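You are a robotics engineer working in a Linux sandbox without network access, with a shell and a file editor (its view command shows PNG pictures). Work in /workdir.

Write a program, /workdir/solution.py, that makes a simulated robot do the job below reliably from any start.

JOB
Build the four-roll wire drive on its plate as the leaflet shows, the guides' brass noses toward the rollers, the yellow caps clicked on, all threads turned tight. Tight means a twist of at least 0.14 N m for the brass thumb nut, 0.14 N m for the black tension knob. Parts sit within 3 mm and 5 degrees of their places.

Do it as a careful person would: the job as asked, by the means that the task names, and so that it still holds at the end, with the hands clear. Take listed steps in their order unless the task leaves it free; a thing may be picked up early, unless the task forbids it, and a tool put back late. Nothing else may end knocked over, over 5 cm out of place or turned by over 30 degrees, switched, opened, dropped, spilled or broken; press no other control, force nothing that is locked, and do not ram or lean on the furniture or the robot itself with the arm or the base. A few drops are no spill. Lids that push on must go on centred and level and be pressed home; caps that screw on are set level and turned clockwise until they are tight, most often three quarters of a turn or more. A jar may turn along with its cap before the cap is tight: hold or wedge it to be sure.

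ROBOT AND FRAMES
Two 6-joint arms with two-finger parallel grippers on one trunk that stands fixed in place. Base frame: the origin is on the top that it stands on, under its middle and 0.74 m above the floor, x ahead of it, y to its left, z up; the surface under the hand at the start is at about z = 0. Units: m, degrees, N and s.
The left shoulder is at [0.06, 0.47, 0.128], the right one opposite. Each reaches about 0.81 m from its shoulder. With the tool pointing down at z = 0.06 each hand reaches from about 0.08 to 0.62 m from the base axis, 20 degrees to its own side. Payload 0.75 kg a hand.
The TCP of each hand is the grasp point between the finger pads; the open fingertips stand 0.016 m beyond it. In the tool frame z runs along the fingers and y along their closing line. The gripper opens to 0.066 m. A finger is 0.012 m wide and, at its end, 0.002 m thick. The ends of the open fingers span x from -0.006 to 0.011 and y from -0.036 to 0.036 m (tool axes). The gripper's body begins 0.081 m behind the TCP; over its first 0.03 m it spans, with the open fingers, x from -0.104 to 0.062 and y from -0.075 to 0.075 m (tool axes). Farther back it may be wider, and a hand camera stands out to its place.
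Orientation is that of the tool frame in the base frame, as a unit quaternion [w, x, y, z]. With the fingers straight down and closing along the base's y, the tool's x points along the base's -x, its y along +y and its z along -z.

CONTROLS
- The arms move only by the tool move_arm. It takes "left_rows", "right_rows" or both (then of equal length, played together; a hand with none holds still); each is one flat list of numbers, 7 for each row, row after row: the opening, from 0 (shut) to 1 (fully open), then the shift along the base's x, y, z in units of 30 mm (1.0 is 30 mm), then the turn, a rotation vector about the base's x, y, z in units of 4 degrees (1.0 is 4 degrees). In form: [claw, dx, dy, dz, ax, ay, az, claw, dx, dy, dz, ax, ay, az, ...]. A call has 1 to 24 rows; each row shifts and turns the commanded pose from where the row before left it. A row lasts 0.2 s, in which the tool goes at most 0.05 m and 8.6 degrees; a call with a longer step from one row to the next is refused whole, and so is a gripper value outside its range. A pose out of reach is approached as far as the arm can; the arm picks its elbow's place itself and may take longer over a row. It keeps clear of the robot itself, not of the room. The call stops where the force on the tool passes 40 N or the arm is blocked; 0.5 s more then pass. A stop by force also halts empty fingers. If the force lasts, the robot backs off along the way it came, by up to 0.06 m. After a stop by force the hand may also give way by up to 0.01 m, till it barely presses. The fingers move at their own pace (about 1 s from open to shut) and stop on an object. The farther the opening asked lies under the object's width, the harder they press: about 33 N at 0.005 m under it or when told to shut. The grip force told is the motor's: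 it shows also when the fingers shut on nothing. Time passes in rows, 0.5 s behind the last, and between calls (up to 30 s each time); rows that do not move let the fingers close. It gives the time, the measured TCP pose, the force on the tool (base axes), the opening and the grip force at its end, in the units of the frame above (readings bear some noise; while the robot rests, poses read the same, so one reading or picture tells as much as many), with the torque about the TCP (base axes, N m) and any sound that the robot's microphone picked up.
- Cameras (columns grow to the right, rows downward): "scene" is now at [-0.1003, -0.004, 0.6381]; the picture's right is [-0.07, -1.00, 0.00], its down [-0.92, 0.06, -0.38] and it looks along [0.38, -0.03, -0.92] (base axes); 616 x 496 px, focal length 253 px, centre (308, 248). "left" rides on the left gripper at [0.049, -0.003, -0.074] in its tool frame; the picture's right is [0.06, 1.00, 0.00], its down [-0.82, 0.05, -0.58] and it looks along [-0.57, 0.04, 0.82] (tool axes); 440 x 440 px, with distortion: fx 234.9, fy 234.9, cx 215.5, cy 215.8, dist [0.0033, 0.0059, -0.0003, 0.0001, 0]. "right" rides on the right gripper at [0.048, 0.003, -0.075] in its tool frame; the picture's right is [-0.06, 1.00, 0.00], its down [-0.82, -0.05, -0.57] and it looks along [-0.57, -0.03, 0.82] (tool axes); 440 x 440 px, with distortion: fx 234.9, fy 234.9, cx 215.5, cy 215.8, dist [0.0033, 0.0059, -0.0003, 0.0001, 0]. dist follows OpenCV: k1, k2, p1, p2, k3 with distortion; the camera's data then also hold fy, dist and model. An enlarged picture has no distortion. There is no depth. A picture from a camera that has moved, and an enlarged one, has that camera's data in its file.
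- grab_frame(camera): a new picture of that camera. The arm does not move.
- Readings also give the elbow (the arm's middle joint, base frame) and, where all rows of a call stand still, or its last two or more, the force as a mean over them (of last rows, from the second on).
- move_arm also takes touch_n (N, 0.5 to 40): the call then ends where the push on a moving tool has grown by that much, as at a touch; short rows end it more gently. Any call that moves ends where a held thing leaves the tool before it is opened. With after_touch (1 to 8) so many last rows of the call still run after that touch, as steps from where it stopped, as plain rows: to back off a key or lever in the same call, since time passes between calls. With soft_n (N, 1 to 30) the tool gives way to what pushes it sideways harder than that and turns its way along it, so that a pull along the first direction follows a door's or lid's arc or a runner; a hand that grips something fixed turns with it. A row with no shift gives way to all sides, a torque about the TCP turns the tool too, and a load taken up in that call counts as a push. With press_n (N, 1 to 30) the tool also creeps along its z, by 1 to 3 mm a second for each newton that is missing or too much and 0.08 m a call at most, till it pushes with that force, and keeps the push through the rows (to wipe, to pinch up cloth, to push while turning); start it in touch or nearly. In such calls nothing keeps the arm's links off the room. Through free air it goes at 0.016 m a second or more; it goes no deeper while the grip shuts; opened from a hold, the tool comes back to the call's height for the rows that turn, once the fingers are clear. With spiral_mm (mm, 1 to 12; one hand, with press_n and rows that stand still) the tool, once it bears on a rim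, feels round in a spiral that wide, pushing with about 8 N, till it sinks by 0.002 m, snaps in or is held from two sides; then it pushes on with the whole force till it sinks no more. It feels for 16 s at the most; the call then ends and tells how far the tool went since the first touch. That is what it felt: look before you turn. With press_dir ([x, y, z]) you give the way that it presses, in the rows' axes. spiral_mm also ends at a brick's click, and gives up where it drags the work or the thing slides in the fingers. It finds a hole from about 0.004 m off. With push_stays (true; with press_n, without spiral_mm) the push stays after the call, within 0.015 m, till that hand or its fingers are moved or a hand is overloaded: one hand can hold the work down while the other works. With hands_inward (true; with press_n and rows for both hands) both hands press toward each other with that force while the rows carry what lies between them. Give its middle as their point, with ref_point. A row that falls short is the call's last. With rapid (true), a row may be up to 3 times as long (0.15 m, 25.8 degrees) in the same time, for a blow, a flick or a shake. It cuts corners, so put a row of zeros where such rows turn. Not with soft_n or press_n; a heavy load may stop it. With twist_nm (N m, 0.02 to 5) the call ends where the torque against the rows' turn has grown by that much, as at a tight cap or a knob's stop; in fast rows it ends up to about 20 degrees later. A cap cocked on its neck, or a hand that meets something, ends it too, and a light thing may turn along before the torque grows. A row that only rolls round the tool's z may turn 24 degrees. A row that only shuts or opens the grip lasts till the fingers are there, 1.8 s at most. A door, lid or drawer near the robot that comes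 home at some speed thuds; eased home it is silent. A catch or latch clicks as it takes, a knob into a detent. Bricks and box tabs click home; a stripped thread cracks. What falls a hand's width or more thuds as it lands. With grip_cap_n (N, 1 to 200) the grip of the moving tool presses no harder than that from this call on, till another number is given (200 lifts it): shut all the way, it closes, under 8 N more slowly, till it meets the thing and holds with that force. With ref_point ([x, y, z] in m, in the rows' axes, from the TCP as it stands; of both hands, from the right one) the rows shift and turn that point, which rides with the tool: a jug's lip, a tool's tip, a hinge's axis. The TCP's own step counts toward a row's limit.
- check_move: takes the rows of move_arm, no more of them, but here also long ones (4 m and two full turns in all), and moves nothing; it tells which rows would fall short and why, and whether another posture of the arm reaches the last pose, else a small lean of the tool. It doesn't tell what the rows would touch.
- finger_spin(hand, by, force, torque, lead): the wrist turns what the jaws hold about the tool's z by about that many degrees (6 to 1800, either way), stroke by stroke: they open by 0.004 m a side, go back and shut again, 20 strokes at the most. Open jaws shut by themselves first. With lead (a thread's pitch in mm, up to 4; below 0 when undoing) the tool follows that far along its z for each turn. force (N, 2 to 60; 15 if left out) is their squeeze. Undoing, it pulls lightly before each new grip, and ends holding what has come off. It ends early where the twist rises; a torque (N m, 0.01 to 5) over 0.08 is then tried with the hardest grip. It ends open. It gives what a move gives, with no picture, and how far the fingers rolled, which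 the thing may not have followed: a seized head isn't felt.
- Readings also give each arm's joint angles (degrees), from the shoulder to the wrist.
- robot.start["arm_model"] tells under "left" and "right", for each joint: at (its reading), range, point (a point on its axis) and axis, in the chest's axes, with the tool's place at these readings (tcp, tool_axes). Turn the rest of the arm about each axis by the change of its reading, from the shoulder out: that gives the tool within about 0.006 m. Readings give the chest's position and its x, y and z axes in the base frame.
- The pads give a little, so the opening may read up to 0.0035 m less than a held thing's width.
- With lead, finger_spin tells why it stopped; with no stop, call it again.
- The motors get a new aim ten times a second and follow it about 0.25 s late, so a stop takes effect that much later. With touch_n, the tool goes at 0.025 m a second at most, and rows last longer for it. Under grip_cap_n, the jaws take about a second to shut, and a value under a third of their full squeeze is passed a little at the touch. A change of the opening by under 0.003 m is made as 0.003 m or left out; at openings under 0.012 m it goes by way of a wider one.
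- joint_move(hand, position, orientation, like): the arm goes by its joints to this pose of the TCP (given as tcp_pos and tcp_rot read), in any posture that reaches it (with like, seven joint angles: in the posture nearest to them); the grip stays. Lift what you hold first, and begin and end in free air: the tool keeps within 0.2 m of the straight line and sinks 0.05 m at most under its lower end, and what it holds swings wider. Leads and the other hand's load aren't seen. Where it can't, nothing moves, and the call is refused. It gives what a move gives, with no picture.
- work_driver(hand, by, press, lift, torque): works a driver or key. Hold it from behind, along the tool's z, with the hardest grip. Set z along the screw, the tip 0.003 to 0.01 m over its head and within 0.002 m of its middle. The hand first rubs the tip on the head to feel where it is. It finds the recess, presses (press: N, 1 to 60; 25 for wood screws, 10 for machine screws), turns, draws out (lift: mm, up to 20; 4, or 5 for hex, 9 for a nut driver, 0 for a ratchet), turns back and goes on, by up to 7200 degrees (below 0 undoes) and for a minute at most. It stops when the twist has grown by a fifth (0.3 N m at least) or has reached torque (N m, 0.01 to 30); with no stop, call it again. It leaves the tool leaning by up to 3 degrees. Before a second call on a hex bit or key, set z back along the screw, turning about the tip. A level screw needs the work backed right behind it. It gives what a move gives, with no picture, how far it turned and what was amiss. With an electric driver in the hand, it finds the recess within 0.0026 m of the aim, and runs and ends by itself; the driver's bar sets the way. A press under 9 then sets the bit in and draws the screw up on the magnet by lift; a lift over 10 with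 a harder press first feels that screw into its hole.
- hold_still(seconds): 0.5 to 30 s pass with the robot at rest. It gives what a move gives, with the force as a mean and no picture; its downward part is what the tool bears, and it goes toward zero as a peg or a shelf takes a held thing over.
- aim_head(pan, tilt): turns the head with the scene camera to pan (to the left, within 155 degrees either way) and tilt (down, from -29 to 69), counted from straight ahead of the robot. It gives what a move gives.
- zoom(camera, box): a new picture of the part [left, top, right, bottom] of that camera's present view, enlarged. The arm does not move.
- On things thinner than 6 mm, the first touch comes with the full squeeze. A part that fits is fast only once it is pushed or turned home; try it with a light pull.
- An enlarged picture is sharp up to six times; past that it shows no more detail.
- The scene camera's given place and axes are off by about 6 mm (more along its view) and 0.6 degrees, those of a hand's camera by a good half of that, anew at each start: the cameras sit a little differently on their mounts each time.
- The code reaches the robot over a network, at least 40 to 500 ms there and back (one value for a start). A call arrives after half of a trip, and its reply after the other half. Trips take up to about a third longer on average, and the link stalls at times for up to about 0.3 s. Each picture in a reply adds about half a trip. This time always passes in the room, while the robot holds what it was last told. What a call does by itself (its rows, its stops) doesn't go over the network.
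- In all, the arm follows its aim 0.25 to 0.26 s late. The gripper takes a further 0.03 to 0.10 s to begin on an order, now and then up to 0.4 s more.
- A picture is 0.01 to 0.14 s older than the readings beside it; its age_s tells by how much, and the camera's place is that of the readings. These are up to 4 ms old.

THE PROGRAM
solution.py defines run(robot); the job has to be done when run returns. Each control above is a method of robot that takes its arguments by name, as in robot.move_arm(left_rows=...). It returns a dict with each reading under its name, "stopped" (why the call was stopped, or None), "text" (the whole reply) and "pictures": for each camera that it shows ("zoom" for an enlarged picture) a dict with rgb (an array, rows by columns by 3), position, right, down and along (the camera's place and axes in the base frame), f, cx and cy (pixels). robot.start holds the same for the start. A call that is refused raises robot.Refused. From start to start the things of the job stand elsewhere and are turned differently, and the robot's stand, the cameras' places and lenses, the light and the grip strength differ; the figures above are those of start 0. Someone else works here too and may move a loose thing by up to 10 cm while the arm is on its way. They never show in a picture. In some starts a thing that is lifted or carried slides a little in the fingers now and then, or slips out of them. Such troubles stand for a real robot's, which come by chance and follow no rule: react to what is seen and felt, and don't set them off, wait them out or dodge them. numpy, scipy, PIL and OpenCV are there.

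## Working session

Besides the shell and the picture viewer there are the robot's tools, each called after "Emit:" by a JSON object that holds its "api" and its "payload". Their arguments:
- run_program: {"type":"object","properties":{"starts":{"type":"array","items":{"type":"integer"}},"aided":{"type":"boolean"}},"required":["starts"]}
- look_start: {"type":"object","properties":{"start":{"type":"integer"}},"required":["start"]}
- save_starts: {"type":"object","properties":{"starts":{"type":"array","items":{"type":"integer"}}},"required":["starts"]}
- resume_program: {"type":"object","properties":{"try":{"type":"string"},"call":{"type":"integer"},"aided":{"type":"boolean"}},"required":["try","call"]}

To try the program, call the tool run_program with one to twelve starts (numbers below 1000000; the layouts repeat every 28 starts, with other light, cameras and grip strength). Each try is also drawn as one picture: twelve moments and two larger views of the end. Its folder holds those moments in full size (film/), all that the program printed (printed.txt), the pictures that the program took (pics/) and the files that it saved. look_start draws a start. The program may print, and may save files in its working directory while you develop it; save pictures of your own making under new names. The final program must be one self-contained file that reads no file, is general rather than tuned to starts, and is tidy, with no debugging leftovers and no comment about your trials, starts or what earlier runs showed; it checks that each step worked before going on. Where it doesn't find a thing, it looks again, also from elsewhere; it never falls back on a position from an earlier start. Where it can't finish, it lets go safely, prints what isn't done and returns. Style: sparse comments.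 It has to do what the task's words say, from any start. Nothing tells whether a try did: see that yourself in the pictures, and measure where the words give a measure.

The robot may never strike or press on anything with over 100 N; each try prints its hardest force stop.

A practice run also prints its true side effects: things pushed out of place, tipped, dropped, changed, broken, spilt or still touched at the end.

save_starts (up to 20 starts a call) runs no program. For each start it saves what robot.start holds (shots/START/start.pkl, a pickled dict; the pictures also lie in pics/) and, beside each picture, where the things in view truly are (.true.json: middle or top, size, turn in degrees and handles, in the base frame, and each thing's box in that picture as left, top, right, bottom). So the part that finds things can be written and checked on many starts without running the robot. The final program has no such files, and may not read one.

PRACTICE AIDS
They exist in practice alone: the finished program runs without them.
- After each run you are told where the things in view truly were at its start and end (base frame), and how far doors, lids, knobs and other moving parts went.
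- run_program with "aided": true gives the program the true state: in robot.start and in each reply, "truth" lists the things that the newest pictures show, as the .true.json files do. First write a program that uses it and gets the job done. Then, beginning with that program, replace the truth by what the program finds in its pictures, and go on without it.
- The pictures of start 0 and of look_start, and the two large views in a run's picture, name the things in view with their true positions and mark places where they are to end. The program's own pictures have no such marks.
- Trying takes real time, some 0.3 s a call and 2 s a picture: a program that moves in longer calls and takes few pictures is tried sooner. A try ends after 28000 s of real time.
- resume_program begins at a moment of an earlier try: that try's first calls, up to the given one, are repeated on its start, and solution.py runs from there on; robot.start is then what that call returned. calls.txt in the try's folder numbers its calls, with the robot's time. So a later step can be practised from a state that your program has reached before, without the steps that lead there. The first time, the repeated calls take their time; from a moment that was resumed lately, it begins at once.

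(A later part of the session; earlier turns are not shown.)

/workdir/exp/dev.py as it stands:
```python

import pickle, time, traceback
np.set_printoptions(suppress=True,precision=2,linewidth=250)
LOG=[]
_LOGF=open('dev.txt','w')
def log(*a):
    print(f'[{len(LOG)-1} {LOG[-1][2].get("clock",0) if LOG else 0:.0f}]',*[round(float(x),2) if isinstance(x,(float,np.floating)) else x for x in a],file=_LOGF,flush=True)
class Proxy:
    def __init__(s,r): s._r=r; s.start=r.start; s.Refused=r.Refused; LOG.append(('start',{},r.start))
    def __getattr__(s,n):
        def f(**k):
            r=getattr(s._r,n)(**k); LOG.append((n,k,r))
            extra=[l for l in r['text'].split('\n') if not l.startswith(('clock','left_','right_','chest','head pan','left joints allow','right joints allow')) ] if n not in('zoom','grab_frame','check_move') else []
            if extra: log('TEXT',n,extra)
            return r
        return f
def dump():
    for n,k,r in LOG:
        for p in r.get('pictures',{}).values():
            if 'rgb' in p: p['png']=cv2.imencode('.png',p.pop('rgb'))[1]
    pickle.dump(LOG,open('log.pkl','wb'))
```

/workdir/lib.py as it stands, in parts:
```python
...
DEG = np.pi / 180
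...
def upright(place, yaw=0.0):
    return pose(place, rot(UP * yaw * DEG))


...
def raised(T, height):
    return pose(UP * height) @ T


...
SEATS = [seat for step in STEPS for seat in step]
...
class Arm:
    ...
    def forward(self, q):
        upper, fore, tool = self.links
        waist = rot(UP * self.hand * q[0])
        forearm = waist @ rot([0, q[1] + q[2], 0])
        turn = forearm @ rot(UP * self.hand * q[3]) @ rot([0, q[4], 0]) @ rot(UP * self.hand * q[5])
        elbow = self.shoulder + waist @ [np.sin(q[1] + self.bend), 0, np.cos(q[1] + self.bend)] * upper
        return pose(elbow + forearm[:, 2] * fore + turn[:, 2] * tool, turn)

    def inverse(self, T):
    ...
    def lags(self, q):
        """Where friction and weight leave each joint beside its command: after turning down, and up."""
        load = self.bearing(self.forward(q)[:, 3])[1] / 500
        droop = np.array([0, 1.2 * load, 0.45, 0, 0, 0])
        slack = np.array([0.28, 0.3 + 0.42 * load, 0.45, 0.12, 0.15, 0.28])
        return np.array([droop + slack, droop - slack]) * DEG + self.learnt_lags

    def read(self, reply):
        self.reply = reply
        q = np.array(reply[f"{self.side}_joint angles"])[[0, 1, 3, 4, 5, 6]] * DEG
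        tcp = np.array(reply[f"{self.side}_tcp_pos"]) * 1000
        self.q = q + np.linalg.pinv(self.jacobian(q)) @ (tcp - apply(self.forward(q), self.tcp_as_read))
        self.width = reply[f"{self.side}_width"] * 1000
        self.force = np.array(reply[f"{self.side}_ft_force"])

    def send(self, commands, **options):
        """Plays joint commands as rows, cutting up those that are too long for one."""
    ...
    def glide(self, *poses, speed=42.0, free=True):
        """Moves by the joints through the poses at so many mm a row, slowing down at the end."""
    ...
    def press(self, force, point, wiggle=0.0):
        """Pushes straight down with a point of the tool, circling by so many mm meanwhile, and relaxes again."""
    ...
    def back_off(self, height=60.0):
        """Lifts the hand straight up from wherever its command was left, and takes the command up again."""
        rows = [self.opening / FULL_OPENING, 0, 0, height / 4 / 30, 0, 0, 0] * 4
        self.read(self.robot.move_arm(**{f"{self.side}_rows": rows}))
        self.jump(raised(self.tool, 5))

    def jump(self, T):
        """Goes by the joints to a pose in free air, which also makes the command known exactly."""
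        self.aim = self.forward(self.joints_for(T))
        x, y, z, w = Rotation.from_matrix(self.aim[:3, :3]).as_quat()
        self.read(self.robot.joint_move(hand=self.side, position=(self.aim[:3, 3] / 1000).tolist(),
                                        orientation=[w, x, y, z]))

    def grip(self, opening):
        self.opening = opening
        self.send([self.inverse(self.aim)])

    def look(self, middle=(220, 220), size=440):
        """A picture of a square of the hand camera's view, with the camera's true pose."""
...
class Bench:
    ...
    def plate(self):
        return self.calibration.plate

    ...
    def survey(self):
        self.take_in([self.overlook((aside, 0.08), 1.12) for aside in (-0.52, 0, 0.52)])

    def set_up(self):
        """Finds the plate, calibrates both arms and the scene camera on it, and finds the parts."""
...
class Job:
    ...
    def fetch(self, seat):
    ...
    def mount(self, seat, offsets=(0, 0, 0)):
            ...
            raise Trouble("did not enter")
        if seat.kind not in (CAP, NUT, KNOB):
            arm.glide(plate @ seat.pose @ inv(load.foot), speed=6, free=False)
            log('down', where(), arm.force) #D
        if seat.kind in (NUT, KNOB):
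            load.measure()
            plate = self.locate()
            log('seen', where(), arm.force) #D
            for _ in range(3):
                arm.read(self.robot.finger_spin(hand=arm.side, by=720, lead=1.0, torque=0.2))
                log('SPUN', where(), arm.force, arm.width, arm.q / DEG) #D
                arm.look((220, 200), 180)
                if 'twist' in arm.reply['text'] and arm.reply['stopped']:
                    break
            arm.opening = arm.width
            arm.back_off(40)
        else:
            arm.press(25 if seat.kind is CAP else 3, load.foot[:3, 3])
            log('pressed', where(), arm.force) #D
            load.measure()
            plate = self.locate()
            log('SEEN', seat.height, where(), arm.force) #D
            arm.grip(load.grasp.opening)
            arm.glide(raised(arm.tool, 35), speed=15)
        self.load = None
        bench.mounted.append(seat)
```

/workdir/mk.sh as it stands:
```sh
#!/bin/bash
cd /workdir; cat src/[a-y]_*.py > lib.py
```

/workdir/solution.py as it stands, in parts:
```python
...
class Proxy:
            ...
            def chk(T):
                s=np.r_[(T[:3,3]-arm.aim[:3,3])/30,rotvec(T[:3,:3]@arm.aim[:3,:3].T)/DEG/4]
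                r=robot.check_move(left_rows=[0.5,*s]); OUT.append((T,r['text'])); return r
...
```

```bash
cd /workdir && python - <<'E'
import re
s=open('src/g_job.py').read()
a=s.index("            for _ in range(3):\n                arm.read(self.robot.finger_spin")
b=s.index("        else:\n            arm.press(25")
s=s[:a]+"            self.screw(seat, where)\n"+s[b:]
open('src/g_job.py','w').write(s)
E
cat > exp/e10.py <<'E'
def roll(arm, to, step, **opt):
    q=arm.inverse(arm.aim); by=to-arm.hand*q[5]/DEG
    n=int(abs(by)/step)+1
    row=[arm.opening/66,0,0,0,*(arm.aim[:3,2]*by/n/4)]
    for k in np.array_split(np.arange(n),(n+23)//24):
        arm.read(arm.robot.move_arm(**{arm.side+'_rows':row*len(k)},**opt))
        arm.aim=arm.aim@upright((0,0,0),by/n*len(k))
        if arm.reply['stopped']:
            arm.aim=arm.forward(arm.q); return True
    return False
def screw(self, seat, where):
    load=self.load; arm=load.arm
    def st(t): log(t,'q5',arm.hand*arm.q[5]/DEG,'lag',(arm.inverse(arm.aim)-arm.q)/DEG,'Mz',arm.reply[arm.side+'_moment'][2],where()[:5],arm.force,arm.width,arm.reply[arm.side+'_grip_force'])
    def rest(q=None):
        q=arm.q if q is None else q
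        d,u=arm.lags(q); arm.send([q-(d+u)/2])
    step=self.step
    st('begin')
    for k in range(14):
        stopped=roll(arm,160,step,twist_nm=self.tw)
        st(f'STROKE {k}')
        if stopped: break
        arm.grip(load.grasp.width+9); st('  opened')
        roll(arm,-160,23.5); st('  back')
        arm.look((220,200),180)
        arm.grip(0); st('  closed')
    rest(); st('rested')
    arm.grip(load.grasp.width+9); st('  opened')
    roll(arm,0,23.5); st('  back')
    arm.look((220,200),180)
    arm.grip(0); st('  closed')
    for k in range(1,16):
        roll(arm,3*k,4); st('   fine')
        if abs(arm.reply[arm.side+'_moment'][2])>self.top: break
    arm.look((220,200),180)
    rest(); st('rested')
    arm.grip(load.grasp.width+9)
    arm.glide(raised(arm.tool, 30), speed=15)
    arm.look()
Job.screw=screw
def run(robot):
    robot=Proxy(robot)
    try:
        j=Job(robot); b=j.bench
        b.set_up()
        rs=np.random.RandomState(int(b.plate[0,3]*1000))
        for k,step,tw,top in ((1,0,0,0),(5,0,0,0),(14,12,0.1,0.3),(16,12,0.1,0.3),(17,23.5,0.2,1.0),(2,0,0,0),(6,0,0,0),(15,23.5,0.2,1.0)):
            seat=SEATS[k]; j.step,j.tw,j.top=step,tw,top
            for _ in range(3):
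                try: j.fetch(seat); j.mount(seat); break
                except Trouble as e:
                    log('TROUBLE',e)
                    for a in b.arms: a.opening=50; a.back_off(); a.jump(a.park)
                    b.survey()
    except Exception: log(traceback.format_exc())
    finally: dump()
E
./mk.sh; cat lib.py exp/dev.py exp/e10.py > solution.py; python -c "import solution"; rm -f dev.txt
python - <<'E'
import pickle,numpy as np
O=pickle.load(open('/workdir/runs/014_start2/chk.pkl','rb'))
def code(t):
    t=t.replace('\n',' ')
    return t
import collections,re
k=0
for tw in (0,45,90,135,160):
    for lean in (-30,-15,0,15):
        out=[]
        for r in (125,145,165,190,220):
            t=O[k][1]; k+=1
            m=re.search(r'short by ([\d.]+) m and ([\d.]+)',t)
            out.append(('B' if 'body' in t else 'J' if 'joint' in t else 'S' if m else '.')+(m.group(1) if m else ''))
        print(tw,lean,out)
for tw in (0,45,90,-45,-90):
    for lean in (0,15):
        out=[]
        for p in range(8):
            t=O[k][1]; k+=1
            m=re.search(r'short by ([\d.]+) m and ([\d.]+)',t)
            out.append(('B' if 'body' in t else 'J' if 'joint' in t else 'S' if m else '.')+(m.group(1) if m else ''))
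        print(tw,lean,out)
print(collections.Counter(re.sub(r'[\d.]+','#',t) for _,t in O).most_common(8))
E
```

```text
0 -30 ['.', '.', '.', '.', '.']
0 -15 ['.', '.', '.', '.', '.']
0 0 ['B0.018', '.', '.', '.', '.']
0 15 ['B0.031', 'B0.012', 'B0.011', '.', '.']
45 -30 ['B0.038', 'B0.012', '.', '.', '.']
45 -15 ['B0.046', 'B0.025', '.', '.', '.']
45 0 ['B0.052', 'B0.034', 'B0.014', '.', '.']
45 15 ['B0.057', 'B0.041', 'B0.025', '.', '.']
90 -30 ['B0.06', 'B0.038', 'B0.012', '.', '.']
90 -15 ['B0.057', 'B0.038', 'B0.011', '.', '.']
90 0 ['B0.056', 'B0.037', 'B0.011', '.', '.']
90 15 ['B0.056', 'B0.035', 'B0.008', '.', '.']
135 -30 ['B0.06', 'B0.045', 'B0.029', 'B0.018', '.']
135 -15 ['B0.056', 'B0.038', 'B0.02', '.', '.']
135 0 ['B0.051', 'B0.031', 'B0.009', '.', '.']
135 15 ['B0.044', 'B0.022', '.', '.', '.']
160 -30 ['B0.067', 'B0.053', 'B0.041', 'B0.027', 'B0.024']
160 -15 ['B0.046', 'B0.033', 'B0.022', '.', '.']
160 0 ['B0.032', 'B0.011', '.', '.', '.']
160 15 ['B0.019', '.', '.', '.', '.']
0 0 ['B0.031', 'B0.008', '.', '.', '.', 'B0.035', '.', '.']
0 15 ['.', '.', '.', '.', '.', 'B0.033', '.', '.']
45 0 ['B0.006', '.', '.', 'B0.01', '.', 'B0.02', '.', '.']
45 15 ['.', '.', '.', 'B0.012', '.', 'B0.047', '.', '.']
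90 0 ['B0.018', '.', '.', '.', '.', '.', '.', '.']
90 15 ['B0.021', '.', '.', 'B0.004', '.', 'B0.029', '.', '.']
-45 0 ['B0.077', '.', '.', 'B0.041', '.', 'B0.014', '.', '.']
-45 15 ['.', '.', '.', '.', '.', 'B0.005', '.', '.']
-90 0 ['B0.018', '.', '.', '.', '.', 'B0.064', 'B0.027', '.']
-90 15 ['B0.014', '.', '.', '.', '.', '.', '.', '.']
[('every row is in reach', 110), ("left hand would fall short: row # (row #: the arm would meet the robot's body; short by # m and # degrees; no clear posture reaches the last pose from here)", 25), ("left hand would fall short: row # (row #: the arm would meet the robot's body; short by # m and # degrees; no clear posture reaches the last pose from here; it does with the tool turned by [-#, #, #] degrees about the base axes)", 16), ("left hand would fall short: row # (row #: the arm would meet the robot's body; short by # m and # degrees; no clear posture reaches the last pose from here; it does with the tool turned by [-#, #, -#] degrees about the base axes)", 13), ("left hand would fall short: row # (row #: the arm would meet the robot's body; short by # m and # degrees; no clear posture reaches the last pose from here; it does with the tool turned by [#, #, #] degrees about the base axes)", 5), ("left hand would fall short: row # (row #: the arm would meet the robot's body; short by # m and # degrees; no clear posture reaches the last pose from here; it does with the tool turned by [#, #, -#] degrees about the base axes)", 4), ("left hand would fall short: row # (row #: the arm would meet the robot's body; short by # m and # degrees; no clear posture reaches the last pose from here; it does with the tool turned by [-#, -#, #] degrees about the base axes)", 4), ("left hand would fall short: row # (row #: the arm would meet the robot's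 body; short by # m and # degrees; no clear posture reaches the last pose from here; it does with the tool turned by [-#, -#, -#] degrees about the base axes)", 2)]
```

Emit:
{"api": "run_program", "payload": {"starts": [3,10,2,4], "aided": true}}

```text
start 3: the program ran to its end; ended at 966 s after 626 calls; force stops 0; side effects: none; picture: runs/015_start3/film.png
truly, at the start (base frame, m): cream drive gear middle [0.226, 0.314, 0.011], turned 77.0 degrees; black hub gear middle [0.16, 0.033, 0.011], turned -80.0 degrees; red feed roller middle [0.065, -0.306, 0.006], turned -117.0 degrees; black hub gear middle [0.394, 0.085, 0.011], turned -167.0 degrees; red feed roller middle [0.167, -0.373, 0.006], turned 144.0 degrees; black hub gear middle [0.327, 0.237, 0.011], turned 73.0 degrees; green pressure roller middle [0.061, -0.204, 0.006], turned 20.0 degrees; black hub gear middle [0.243, 0.504, 0.011], turned -4.0 degrees; green pressure roller middle [0.264, -0.16, 0.006], turned -161.0 degrees; blue inlet guide middle [0.152, 0.189, 0.016], turned 144.0 degrees; white middle guide middle [0.283, 0.345, 0.016], turned -109.0 degrees; orange outlet guide middle [0.171, 0.282, 0.016], turned -72.0 degrees; brass thumb nut middle [0.454, -0.293, 0.015], turned 14.0 degrees; brass thumb nut middle [0.238, -0.273, 0.015], turned -144.0 degrees; yellow axle cap middle [0.45, 0.13, 0.007], turned 43.0 degrees; yellow axle cap middle [0.168, -0.126, 0.007], turned -73.0 degrees
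truly, at the end (base frame, m): cream drive gear middle [0.226, 0.314, 0.011], turned 77.0 degrees; black hub gear middle [0.246, -0.018, 0.055], turned -170.0 degrees; red feed roller middle [0.246, 0.058, 0.06], turned -161.0 degrees; black hub gear middle [0.394, 0.085, 0.011], turned -167.0 degrees; red feed roller middle [0.167, -0.373, 0.006], turned 144.0 degrees; black hub gear middle [0.246, 0.058, 0.055], turned 75.0 degrees; green pressure roller middle [0.061, -0.204, 0.006], turned 20.0 degrees; black hub gear middle [0.285, -0.046, 0.057], turned -140.0 degrees; green pressure roller middle [0.264, -0.16, 0.006], turned -161.0 degrees; blue inlet guide middle [0.152, 0.189, 0.016], turned 144.0 degrees; white middle guide middle [0.283, 0.345, 0.016], turned -109.0 degrees; orange outlet guide middle [0.171, 0.282, 0.016], turned -72.0 degrees; brass thumb nut middle [0.246, 0.058, 0.081], turned 59.0 degrees; brass thumb nut middle [0.249, 0.064, 0.11], turned -149.0 degrees; yellow axle cap middle [0.45, 0.13, 0.007], turned 43.0 degrees; yellow axle cap middle [0.168, -0.126, 0.007], turned -73.0 degrees

start 10: the program ran to its end; ended at 1319 s after 810 calls; force stops 0; side effects: none; picture: runs/015_start10/film.png
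truly, at the start (base frame, m): cream drive gear middle [0.051, 0.201, 0.011], turned 66.0 degrees; black hub gear middle [0.309, 0.201, 0.011], turned 5.0 degrees; red feed roller middle [0.337, -0.323, 0.006], turned -33.0 degrees; black hub gear middle [0.124, -0.011, 0.011], turned 134.0 degrees; red feed roller middle [0.2, -0.288, 0.006], turned 174.0 degrees; black hub gear middle [0.459, 0.176, 0.011], turned -31.0 degrees; green pressure roller middle [0.227, -0.16, 0.006], turned -100.0 degrees; black hub gear middle [0.405, 0.078, 0.011], turned 43.0 degrees; green pressure roller middle [0.15, -0.148, 0.006], turned -68.0 degrees; blue inlet guide middle [0.103, 0.335, 0.016], turned 20.0 degrees; white middle guide middle [0.401, 0.288, 0.016], turned -47.0 degrees; orange outlet guide middle [0.118, 0.141, 0.016], turned 23.0 degrees; brass thumb nut middle [0.184, -0.345, 0.015], turned 116.0 degrees; brass thumb nut middle [0.264, -0.242, 0.015], turned -36.0 degrees; yellow axle cap middle [0.499, -0.288, 0.007], turned -80.0 degrees; yellow axle cap middle [0.259, -0.297, 0.007], turned 102.0 degrees
truly, at the end (base frame, m): cream drive gear middle [0.051, 0.201, 0.011], turned 66.0 degrees; black hub gear middle [0.246, 0.058, 0.055], turned -15.0 degrees; red feed roller middle [0.246, 0.057, 0.06], turned -18.0 degrees; black hub gear middle [0.263, -0.003, 0.057], turned 43.0 degrees; red feed roller middle [0.253, -0.014, 0.09], turned 171.0 degrees; black hub gear middle [0.243, -0.02, 0.077], turned -68.0 degrees; green pressure roller middle [0.227, -0.16, 0.006], turned -100.0 degrees; black hub gear middle [0.208, -0.093, 0.053], turned -158.0 degrees; green pressure roller middle [0.15, -0.148, 0.006], turned -68.0 degrees; blue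 inlet guide middle [0.103, 0.335, 0.016], turned 20.0 degrees; white middle guide middle [0.401, 0.288, 0.016], turned -47.0 degrees; orange outlet guide middle [0.118, 0.141, 0.016], turned 23.0 degrees; brass thumb nut middle [0.246, 0.058, 0.081], turned 9.0 degrees; yellow axle cap middle [0.499, -0.288, 0.007], turned -80.0 degrees; yellow axle cap middle [0.259, -0.297, 0.007], turned 102.0 degrees; black tension knob middle [0.319, 0.106, 0.084], turned 40.0 degrees

start 2: the program ran to its end; ended at 833 s after 509 calls; force stops 0; side effects: none; picture: runs/015_start2/film.png
truly, at the start (base frame, m): cream drive gear middle [0.055, 0.101, 0.011], turned 160.0 degrees; black hub gear middle [0.127, 0.054, 0.011], turned 20.0 degrees; red feed roller middle [0.337, -0.361, 0.006], turned 28.0 degrees; black hub gear middle [0.471, 0.331, 0.011], turned -88.0 degrees; red feed roller middle [0.084, -0.076, 0.006], turned 56.0 degrees; black hub gear middle [0.414, 0.186, 0.011], turned -168.0 degrees; green pressure roller middle [0.311, -0.137, 0.006], turned 65.0 degrees; black hub gear middle [0.13, 0.295, 0.011], turned 177.0 degrees; green pressure roller middle [0.218, -0.285, 0.006], turned 77.0 degrees; blue inlet guide middle [0.286, 0.185, 0.016], turned -121.0 degrees; white middle guide middle [0.135, 0.135, 0.016], turned -108.0 degrees; orange outlet guide middle [0.207, 0.459, 0.016], turned 136.0 degrees; brass thumb nut middle [0.292, -0.232, 0.015], turned -94.0 degrees; brass thumb nut middle [-0.012, -0.183, 0.015], turned 104.0 degrees; yellow axle cap middle [0.416, -0.327, 0.007], turned -129.0 degrees; yellow axle cap middle [0.227, -0.218, 0.007], turned -76.0 degrees
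truly, at the end (base frame, m): cream drive gear middle [0.055, 0.101, 0.011], turned 160.0 degrees; black hub gear middle [0.127, 0.054, 0.011], turned 20.0 degrees; red feed roller middle [0.196, 0.058, 0.06], turned 59.0 degrees; black hub gear middle [0.196, 0.058, 0.055], turned -163.0 degrees; red feed roller middle [0.084, -0.076, 0.006], turned 56.0 degrees; black hub gear middle [0.196, -0.018, 0.055], turned 177.0 degrees; green pressure roller middle [0.311, -0.137, 0.006], turned 65.0 degrees; black hub gear middle [0.13, 0.295, 0.011], turned 177.0 degrees; blue inlet guide middle [0.286, 0.185, 0.016], turned -121.0 degrees; white middle guide middle [0.135, 0.135, 0.016], turned -108.0 degrees; orange outlet guide middle [0.207, 0.459, 0.016], turned 136.0 degrees; brass thumb nut middle [0.196, 0.058, 0.081], turned -54.0 degrees; brass thumb nut middle [0.198, 0.062, 0.11], turned 95.0 degrees; yellow axle cap middle [0.416, -0.327, 0.007], turned -129.0 degrees; black tension knob middle [0.269, 0.106, 0.084], turned -178.0 degrees; black tension knob middle [0.155, -0.368, 0.016], turned 136.0 degrees

start 4: the program ran to its end; ended at 1133 s after 664 calls; force stops 0; side effects: none; picture: runs/015_start4/film.png
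truly, at the start (base frame, m): cream drive gear middle [0.345, 0.153, 0.011], turned 24.0 degrees; black hub gear middle [0.151, 0.064, 0.011], turned -77.0 degrees; red feed roller middle [0.273, -0.418, 0.006], turned -169.0 degrees; black hub gear middle [0.34, 0.323, 0.011], turned -173.0 degrees; red feed roller middle [0.382, -0.43, 0.006], turned 174.0 degrees; black hub gear middle [0.204, 0.18, 0.011], turned 109.0 degrees; green pressure roller middle [0.29, -0.29, 0.006], turned -179.0 degrees; black hub gear middle [0.12, 0.328, 0.011], turned 20.0 degrees; green pressure roller middle [0.166, -0.011, 0.006], turned 47.0 degrees; blue inlet guide middle [0.502, 0.16, 0.016], turned -113.0 degrees; white middle guide middle [0.285, 0.217, 0.016], turned 150.0 degrees; orange outlet guide middle [0.187, 0.348, 0.016], turned 41.0 degrees; brass thumb nut middle [0.539, -0.233, 0.015], turned 133.0 degrees; brass thumb nut middle [0.325, -0.361, 0.015], turned 21.0 degrees; yellow axle cap middle [0.187, -0.208, 0.007], turned -74.0 degrees; yellow axle cap middle [0.232, -0.257, 0.007], turned -77.0 degrees
truly, at the end (base frame, m): cream drive gear middle [0.345, 0.153, 0.011], turned 24.0 degrees; black hub gear middle [0.296, 0.008, 0.055], turned -48.0 degrees; red feed roller middle [0.297, -0.067, 0.06], turned -138.0 degrees; black hub gear middle [0.34, 0.323, 0.011], turned -173.0 degrees; red feed roller middle [0.296, 0.008, 0.06], turned -142.0 degrees; black hub gear middle [0.296, -0.068, 0.055], turned 102.0 degrees; green pressure roller middle [0.29, -0.29, 0.006], turned -179.0 degrees; black hub gear middle [0.12, 0.328, 0.011], turned 20.0 degrees; green pressure roller middle [0.166, -0.011, 0.006], turned 47.0 degrees; blue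 inlet guide middle [0.502, 0.16, 0.016], turned -113.0 degrees; white middle guide middle [0.285, 0.217, 0.016], turned 150.0 degrees; orange outlet guide middle [0.187, 0.348, 0.016], turned 41.0 degrees; brass thumb nut middle [0.343, 0.03, 0.055], turned -2.0 degrees; brass thumb nut middle [0.296, 0.008, 0.081], turned 80.0 degrees; yellow axle cap middle [0.187, -0.208, 0.007], turned -74.0 degrees; yellow axle cap middle [0.232, -0.257, 0.007], turned -77.0 degrees
```

```bash
cd /workdir; grep -E "TEXT|PUSH|WIGGLE|STROKE|TROUBLE|Traceback|Error|Refused|begin|rested|opened|closed|  back|fine" runs/015_start2/dev.txt | cut -c1-260 | sed 's/  */ /g' | head -90
```

```text
[43 75] PUSH black hub gear (front left) off (tool xy) [-0.13 0.43] 0.45 depth 5.5 [ 0.04 -0.09 18.5 0.44 -0.29 -0.73] [ 0.5 -1.6 -1.4]
[64 108] PUSH red feed roller (front left) off (tool xy) [0.29 0.09] 0.31 depth 3.02 [-0.28 -0.53 20.98 -0.37 -0.96 0.52] [-1.4 -4.6 -2.4]
[94 143] PUSH brass thumb nut (front left) off (tool xy) [-0.12 0.14] 0.18 depth 1.88 [ 0.97 1.12 31.12 3.88 -1.81 0.31] [1.2 4.4 6. ]
[95 147] WIGGLE 2 1.91 [ 0.81 1.15 31.09 3.95 -1.52 0.18] [-0.5 -5.8 -3.7]
[96 151] WIGGLE 4 2.25 [ 0.79 1.11 30.75 3.9 -1.3 0.09] [1.5 3.5 1.8]
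[98 0] begin q5 1.01 lag [ 0.19 -1.17 -0.56 -0.38 -0.07 0.04] Mz 0.02 [ 0.81 1.83 30.8 4. -1.23] [1.5 3.5 1.8] 22.6 33.1
[99 155] STROKE 0 q5 159.4 lag [ 0. -1.36 -0.29 -0.09 0.57 0.6 ] Mz 0.08 [ 0.35 -0.17 30.4 -0.9 -6.26] [ 1. 1.2 -3.5] 22.6 33.3
[100 156] opened q5 159.9 lag [-0.03 -1.37 -0.25 -0.01 -0.18 0.1 ] Mz 0.03 [-0.43 -2.99 30.57 -1.26 -7.24] [-1.1 -3.5 -1.5] 32.6 0.0
[101 159] back q5 -159.2 lag [ 0.03 -1.36 -0.32 0.12 0.14 -0.8 ] Mz -0.07 [-1.03 -1.64 30.27 3.03 6.15] [ 0.4 0. -1. ] 32.6 0.0
[103 160] closed q5 -159.8 lag [-0. -1.34 -0.39 0.11 0.16 -0.2 ] Mz -0.02 [-1.37 -1.76 30.2 3.03 6.22] [-1.1 -0.7 -0.6] 22.6 33.0
[105 168] STROKE 1 q5 159.5 lag [ 0.05 -1.35 -0.44 -0.01 0.31 0.5 ] Mz 0.06 [ 0.66 -2.01 29.8 -1.05 -6.82] [0.8 1.9 0.2] 22.6 33.5
[106 168] opened q5 160.0 lag [ 0.05 -1.33 -0.45 -0.01 -0.11 0. ] Mz 0.05 [ 0.18 -3.64 29.98 -1.32 -7.34] [-0.6 -2.7 -0.8] 32.6 0.0
[107 172] back q5 -159.6 lag [ 0.1 -1.3 -0.5 0.21 0.13 -0.4 ] Mz -0.04 [-0.23 -2.64 30. 2.91 6.36] [-0.9 2.1 -0.4] 32.6 0.1
[109 173] closed q5 -159.9 lag [ 0.01 -1.24 -0.76 0.11 0.39 -0.1 ] Mz 0.0 [-1.43 -2.3 29.11 3.03 6.3 ] [ 0.5 3.1 -0.3] 22.6 33.4
[111 180] STROKE 2 q5 159.5 lag [ 0.12 -1.4 -0.56 -0.09 0.26 0.5 ] Mz 0.05 [ 0.81 -2.84 28.68 -1.28 -7.05] [1.5 3.1 0.9] 22.6 32.6
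[112 181] opened q5 159.8 lag [ 0.12 -1.41 -0.54 -0.09 0.29 0.2 ] Mz 0.05 [ 0.8 -2.61 28.68 -1.28 -7. ] [2.3 6.6 1.8] 32.6 0.0
[113 185] back q5 -159.1 lag [ 0.11 -1.38 -0.57 0.11 0.1 -0.9 ] Mz -0.03 [-0.69 -3.03 28.79 3.09 6.58] [2.7 4.9 0.8] 32.6 0.0
[115 186] closed q5 -159.5 lag [ 0.03 -1.36 -0.62 0.02 0.14 -0.5 ] Mz -0.07 [-1.75 -2.72 28.77 3.2 6.57] [1.1 4.3 0.7] 22.7 33.1
[117 193] STROKE 3 q5 159.8 lag [ 0.15 -1.43 -0.59 -0.08 0.25 0.2 ] Mz 0.06 [ 1. -3.1 28.25 -1.33 -7.15] [-0.3 -0.7 -0.4] 22.7 33.3
[118 194] opened q5 159.9 lag [ 0.12 -1.44 -0.57 0.01 0.27 0.1 ] Mz 0.0 [ 1.14 -2.99 28.26 -1.2 -7.18] [ 0.6 2.7 -0.2] 32.8 0.1
[119 198] back q5 -159.2 lag [ 0.11 -1.4 -0.14 0.11 -0.31 -0.8 ] Mz -0.05 [-0.6 -2.93 30.87 3.09 6.58] [-0.3 -1.5 -1.2] 32.8 0.1
[121 199] closed q5 -159.5 lag [ 0.1 -1.36 -0.21 0.04 0.05 -0.5 ] Mz -0.07 [-0.62 -1.67 30.92 3.12 6.12] [1.5 6.1 1.9] 22.7 33.1
[123 206] STROKE 4 q5 159.5 lag [ 0.1 -1.11 -0.77 -0.06 0.72 0.5 ] Mz 0.04 [ 1.02 -1.52 30.33 -0.91 -6.38] [1.8 9.8 5. ] 22.7 32.8
[124 207] opened q5 160.0 lag [ 0.12 -1.09 -1.08 -0.05 0.49 0. ] Mz -0.03 [ 0.62 -3.75 28.9 -1.25 -7.06] [-0.1 0.9 0. ] 32.8 0.1
[125 210] back q5 -159.1 lag [ 0.11 -1.04 -0.87 0.05 0.07 -0.9 ] Mz -0.01 [-1.19 -3.94 30.52 3.18 6.55] [0. 0.1 0.4] 32.8 0.0
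[127 212] closed q5 -159.6 lag [ 0.03 -1.07 -0.74 0.06 -0.08 -0.4 ] Mz -0.03 [-1.84 -3.85 30.95 3.15 6.65] [-2.5 -7.2 0.1] 22.6 33.1
[129 221] STROKE 5 q5 159.6 lag [ 0.19 -1.34 -0.35 -0.06 -0.2 0.4 ] Mz 0.07 [ 1.3 -3.97 30.31 -1.38 -7.33] [1.4 4.5 4.7] 22.6 33.1
[130 222] opened q5 160.1 lag [ 0.19 -1.22 -0.67 -0.06 0.32 -0.1 ] Mz 0.02 [ 1.52 -3.09 29.83 -1.21 -6.92] [-0.3 -0.4 -0.8] 32.5 0.0
[131 225] back q5 -159.1 lag [ 0.2 -1.15 -0.75 0.04 0.3 -0.9 ] Mz -0.01 [-0.02 -2.91 30.05 3.15 6.21] [0. 1.1 0. ] 32.5 0.0
[133 226] closed q5 -159.6 lag [ 0.06 -1.1 -0.74 0.03 0.08 -0.4 ] Mz -0.07 [-1.55 -3.29 30.6 3.18 6.46] [-1.9 -5.4 -0.6] 22.6 33.0
[135 234] STROKE 6 q5 159.7 lag [ 0.18 -1.33 -0.53 -0.06 0.11 0.3 ] Mz 0.07 [ 1.31 -3.4 29.47 -1.3 -7.14] [0.9 1.3 1.2] 22.6 33.1
[136 235] opened q5 159.9 lag [ 0.22 -1.34 -0.54 -0.15 0.3 0.1 ] Mz 0.08 [ 1.48 -2.7 29.36 -1.32 -6.87] [1.1 2.6 0.9] 32.6 0.0
[137 239] back q5 -159.0 lag [ 0.22 -1.26 -0.52 0.05 0.24 -1. ] Mz -0.03 [ 0.38 -2.38 30.2 3.14 6.12] [2.2 5.3 1.8] 32.6 0.0
[139 240] closed q5 -159.5 lag [ 0.08 -1.26 -0.75 0.04 0.51 -0.5 ] Mz -0.02 [-0.97 -1.87 29.07 3.13 6.09] [1.9 3.4 0.1] 22.6 33.1
[140 243] TEXT move_arm ['stopped in row 8 (right hand): the torque grew by the amount asked; the commanded pose is now the measured one']
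[140 243] STROKE 7 q5 -84.8 lag [ 0. -0. 0. -0. -0. 0.] Mz -0.22 [-2.43 0.81 29.06 4.26 2.35] [ 0.1 0.5 -0.2] 22.6 33.1
[141 244] rested q5 -85.3 lag [ 0.13 -1.21 -0.45 -0.18 -0.12 0.56] Mz -0.16 [-2.39 0.81 29.16 4.38 2.43] [ 0.2 0.3 -7.9] 22.6 32.6
[142 244] opened q5 -85.3 lag [ 0.13 -0.93 -0.45 -0.14 0.28 0.56] Mz -0.04 [-1.64 2.63 31.83 4.74 1.76] [1.5 4.8 0.4] 32.6 0.1
[143 246] back q5 -0.7 lag [-0.52 -0.89 2.19 1.8 -2.44 0.7 ] Mz 0.07 [ 3.4 3.53 46.12 4.01 -3.57] [-2.4 -6.2 -1.4] 32.6 0.1
[145 247] closed q5 -0.5 lag [-0.54 -0.93 2.24 1.79 -2.32 0.5 ] Mz 0.04 [ 3.42 4.23 46.03 4.15 -3.61] [-0.3 -4.7 0.3] 0.0 25.8
[146 248] fine q5 2.2 lag [-0.56 -1.46 3.09 1.82 -3.05 0.8 ] Mz 0.06 [ 3.39 4.17 45.46 3.76 -3.64] [-1.9 -6.2 -1.3] 0.0 26.5
[147 249] fine q5 5.5 lag [-0.57 -1.48 3.12 1.82 -3.01 0.5 ] Mz 0.05 [ 3.55 4.38 45.47 3.82 -3.8 ] [-0.5 -1.4 -0.3] 0.0 25.8
[148 250] fine q5 8.4 lag [-0.58 -1.48 3.13 1.81 -2.7 0.6 ] Mz 0.02 [ 3.92 5.65 45.52 4.15 -3.98] [0. 1.8 0.7] 0.0 24.9
[149 250] fine q5 11.4 lag [-0.56 -1.5 3.15 1.82 -3.16 0.6 ] Mz 0.05 [ 3.8 3.74 45.46 3.7 -4.03] [-0.8 -7.1 -0.1] 0.0 25.8
[150 251] fine q5 14.1 lag [-0.57 -1.5 3.17 1.82 -3.15 0.9 ] Mz 0.05 [ 3.82 3.82 45.46 3.72 -4.14] [-1.7 -6.9 -1. ] 0.0 25.8
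[151 252] fine q5 17.2 lag [-0.6 -2.1 4.11 1.91 -4.01 0.8 ] Mz 0.06 [ 3.92 3.45 44.68 3.21 -4.3 ] [-1.5 -9.5 -2. ] 0.0 25.3
[152 252] fine q5 20.3 lag [-0.61 -2.15 4.25 1.9 -4.1 0.7 ] Mz 0.04 [ 4.05 3.5 44.99 3.21 -4.44] [-1.4 -4.8 -0.7] 0.0 25.9
[153 253] fine q5 23.5 lag [-0.61 -2.15 4.26 1.9 -4.09 0.5 ] Mz 0.06 [ 4.19 3.44 44.99 3.22 -4.59] [-1.1 -3.1 0.1] 0.0 25.8
[154 254] fine q5 26.2 lag [-0.61 -2.26 4.33 1.9 -4.11 0.8 ] Mz 0.04 [ 4.29 3.43 44.29 3.15 -4.7 ] [-2.6 -9.2 -2. ] 0.0 26.4
[155 255] fine q5 29.5 lag [-0.61 -2.3 4.45 1.9 -4.16 0.5 ] Mz 0.03 [ 4.42 3.57 44.59 3.18 -4.85] [-2.2 -9.9 -2.2] 0.0 26.1
[156 256] fine q5 32.2 lag [-0.62 -2.49 4.76 1.7 -4.16 0.8 ] Mz 0.07 [ 3.92 4.7 44.38 3.3 -4.76] [-0.4 -0.3 0.1] 0.0 26.2
[157 256] fine q5 35.3 lag [-0.61 -2.87 5.39 1.7 -4.84 0.7 ] Mz 0.05 [ 3.97 3.95 44.02 2.85 -4.92] [-2.2 -8.9 -2.3] 0.0 25.7
[158 257] fine q5 38.0 lag [-0.61 -2.88 5.41 1.7 -4.81 1. ] Mz 0.06 [ 4.07 3.99 44.03 2.87 -5.04] [-1.1 -5.3 -0.5] 0.0 26.4
[159 258] fine q5 41.0 lag [-0.61 -2.88 5.41 1.6 -4.81 1. ] Mz 0.06 [ 3.71 4.01 44.02 2.85 -5.07] [-1.4 -5.3 -0.3] 0.0 26.2
[160 259] fine q5 44.2 lag [-0.62 -3.42 6.5 1.6 -5.8 0.8 ] Mz 0.04 [ 3.64 3.54 44.55 2.38 -5.26] [ -1.8 -10.2 -1.5] 0.0 25.9
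[162 259] rested q5 43.7 lag [-0.14 -3.92 7.52 1.32 -6.03 0.59] Mz -0.06 [ 8.07 4.43 60.33 1.81 -6.72] [ -3.1 -10.3 -2.9] 0.0 25.9
[164 262] TEXT move_arm ['right hand out of reach, approached as far as the arm can: row 1 (row 1: the arm is stretched; short by 0.005 m and 0.0 degrees)']
[164 262] TROUBLE the right arm was stopped: out of reach
[168 266] TEXT move_arm ['right hand out of reach, approached as far as the arm can: row 1 (row 1: the arm is stretched; short by 0.014 m and 0.0 degrees)']
[200 306] PUSH brass thumb nut (front left) off (tool xy) [-2.5 0.44] 2.54 depth -20.25 [ 1.19 4.38 53.25 1.65 0.37 -0.09] [-0.8 -0.2 20.1]
[201 310] WIGGLE 2 -20.24 [ 1.28 4.12 53.24 1.52 0.4 -0.1 ] [-0.1 2.1 2.6]
[202 314] WIGGLE 4 -20.02 [ 1.31 4.62 53.02 1.54 0.52 -0.13] [1.1 7.6 6.6]
[221 333] PUSH brass thumb nut (front left) off (tool xy) [-2.76 0.41] 2.8 depth -20.45 [ 0.88 3.72 53.45 -0.46 1.03 -0.08] [-2. -3.9 19.2]
[222 337] WIGGLE 2 -20.52 [ 1.06 3.49 53.52 -0.7 1.21 -0.13] [-3. -7.2 -1.9]
[223 341] WIGGLE 4 -20.3 [ 1.13 3.19 53.3 -0.88 1.27 0.05] [1.7 7. 7.5]
[242 357] PUSH brass thumb nut (front left) off (tool xy) [-2.94 0. ] 2.96 depth -20.12 [ 1.05 3.97 53.12 0.8 0.59 0.16] [-1.2 -4.7 18.8]
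[243 361] WIGGLE 2 -20.1 [ 0.98 3.64 53.1 0.74 0.72 0.15] [0.9 1.8 4. ]
[244 365] WIGGLE 4 -19.99 [ 1.02 3.59 52.99 0.83 0.88 0.22] [-0.7 2.3 6.9]
[246 0] begin q5 0.95 lag [ 0.09 0.25 -2.83 -0.34 1.21 0.05] Mz -0.01 [ 1.5 4.53 53.33 2.61 0.06] [-0.7 2.3 6.9] 22.7 32.8
[247 370] STROKE 0 q5 159.5 lag [-0.19 -1.25 0.48 -0.21 -0.29 0.5 ] Mz 0.05 [ -0.15 3. 55.21 -4.15 -19.41] [-1.9 -3.3 0.7] 22.7 33.0
[248 371] opened q5 159.6 lag [-0.19 -2.08 2.11 -0.11 -1.29 0.4 ] Mz 0.06 [ 0.03 2.38 55.1 -4.17 -19.75] [-1. -2.1 -0.4] 32.8 0.1
[249 374] back q5 -159.7 lag [-0.13 -0.64 -3.61 0.07 2.22 -0.3 ] Mz -0.02 [ 0.07 2.59 41.18 5.43 21.07] [ 2.2 8. -0.6] 32.8 0.0
[251 375] closed q5 -160.0 lag [-0.09 -1.38 0.39 0.09 -0.34 -0. ] Mz -0.04 [ 0.39 2.21 53.64 5.33 20.1 ] [-1. -4.2 -0.4] 22.7 32.4
[253 384] STROKE 1 q5 159.7 lag [-0.16 -1.57 0.82 -0. -0.38 0.3 ] Mz 0.0 [ 0.84 3.05 53.72 -3.97 -19.65] [ 0.4 -0.1 0.3] 22.6 33.4
[254 385] opened q5 159.8 lag [-0.16 -1.58 0.83 0.1 -0.56 0.2 ] Mz 0.07 [ 1.06 2.24 53.72 -3.97 -19.96] [-0.9 -2.3 -0.5] 32.6 0.1
[255 388] back q5 -159.4 lag [-0.14 -1.71 -0.92 0.2 0.38 -0.6 ] Mz -0.06 [ 0.17 1.59 44.2 5.29 21.33] [-0.7 -1.6 -2.5] 32.6 0.1
[257 389] closed q5 -160.1 lag [-0.11 -1.65 -0.65 0.11 0.26 0.1 ] Mz -0.05 [ 0.2 1.83 46.01 5.39 21.13] [ 0.2 1.8 -0.1] 20.2 33.3
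[259 396] STROKE 2 q5 159.3 lag [-0.08 -1.2 0.03 -0.01 -0.14 0.7 ] Mz 0.02 [ 1.37 2.1 53.59 -4.08 -19.82] [-0.2 -1.4 -0.8] 20.2 32.4
[260 396] opened q5 159.4 lag [-0.08 -1.19 -1.85 -0.01 1.28 0.6 ] Mz 0.04 [ 1.6 2.92 44.46 -4.35 -20.4 ] [ 1. 5.8 -1. ] 33.2 0.0
[261 400] back q5 -160.0 lag [-0.04 -2.15 2. 0.1 -1.24 0. ] Mz -0.06 [ 0.87 1.89 53.93 5.33 20.21] [-0.5 -2.3 0.6] 33.2 0.0
[263 401] closed q5 -160.1 lag [-0.01 -2.33 2.26 0.11 -1.43 0.1 ] Mz -0.01 [ 1.16 1.57 53.47 5.34 20.37] [-0.7 -0.8 2. ] 22.7 33.0
[265 410] STROKE 3 q5 159.2 lag [-0.22 1.13 -4.46 0.11 2.67 0.8 ] Mz 0.02 [ 0.88 3.26 53.97 -3.5 -19.08] [-1.9 -3.9 -0.6] 22.7 33.1
[266 411] opened q5 159.3 lag [-0.23 0.98 -4.16 0.21 1.81 0.7 ] Mz 0.07 [ 0.42 0.59 54.26 -3.83 -20.03] [-2.8 -6.3 -0.6] 32.8 0.0
[267 414] back q5 -159.7 lag [-0.14 -1.05 -1.52 0.2 0.91 -0.3 ] Mz -0.05 [ 0.42 2.56 47.48 5.21 20.56] [ 0.3 2.9 -0.3] 32.8 0.0
[269 416] closed q5 -160.1 lag [-0.12 -0.99 -1.85 0.21 0.81 0.1 ] Mz -0.02 [ 0.35 1.3 46.55 5.26 21.14] [-0.2 -3.2 0. ] 20.5 33.5
[271 422] STROKE 4 q5 159.4 lag [-0.06 -1.12 -0.18 0.1 0.06 0.6 ] Mz 0.05 [ 2.04 2.22 53.3 -3.92 -19.83] [ 0.2 0.8 -0.1] 20.4 32.9
[272 423] opened q5 159.5 lag [-0.06 -1.13 -2.2 0.1 1.33 0.5 ] Mz 0.01 [ 2.02 2.08 43.36 -4.39 -20.79] [ 1.5 5.9 -1. ] 33.4 0.0
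[273 427] back q5 -159.6 lag [-0.05 -1.01 -0.32 0.1 -0.12 -0.4 ] Mz 0.01 [ 0.67 1.45 53.77 5.34 20.23] [-0.7 -3.2 0.5] 33.4 0.0
[275 428] closed q5 -160.3 lag [-0. -1.1 -1.14 0.32 0.54 0.3 ] Mz -0.04 [ 2. 1.58 48.88 5.09 20.68] [1. 5. 2.9] 21.8 32.9
[277 434] STROKE 5 q5 159.3 lag [-0.08 -0.93 -0.48 0.22 0.16 0.7 ] Mz 0.06 [ 2.27 1.93 53.61 -3.78 -19.91] [-1.2 -4.6 -0.8] 21.2 32.4
```

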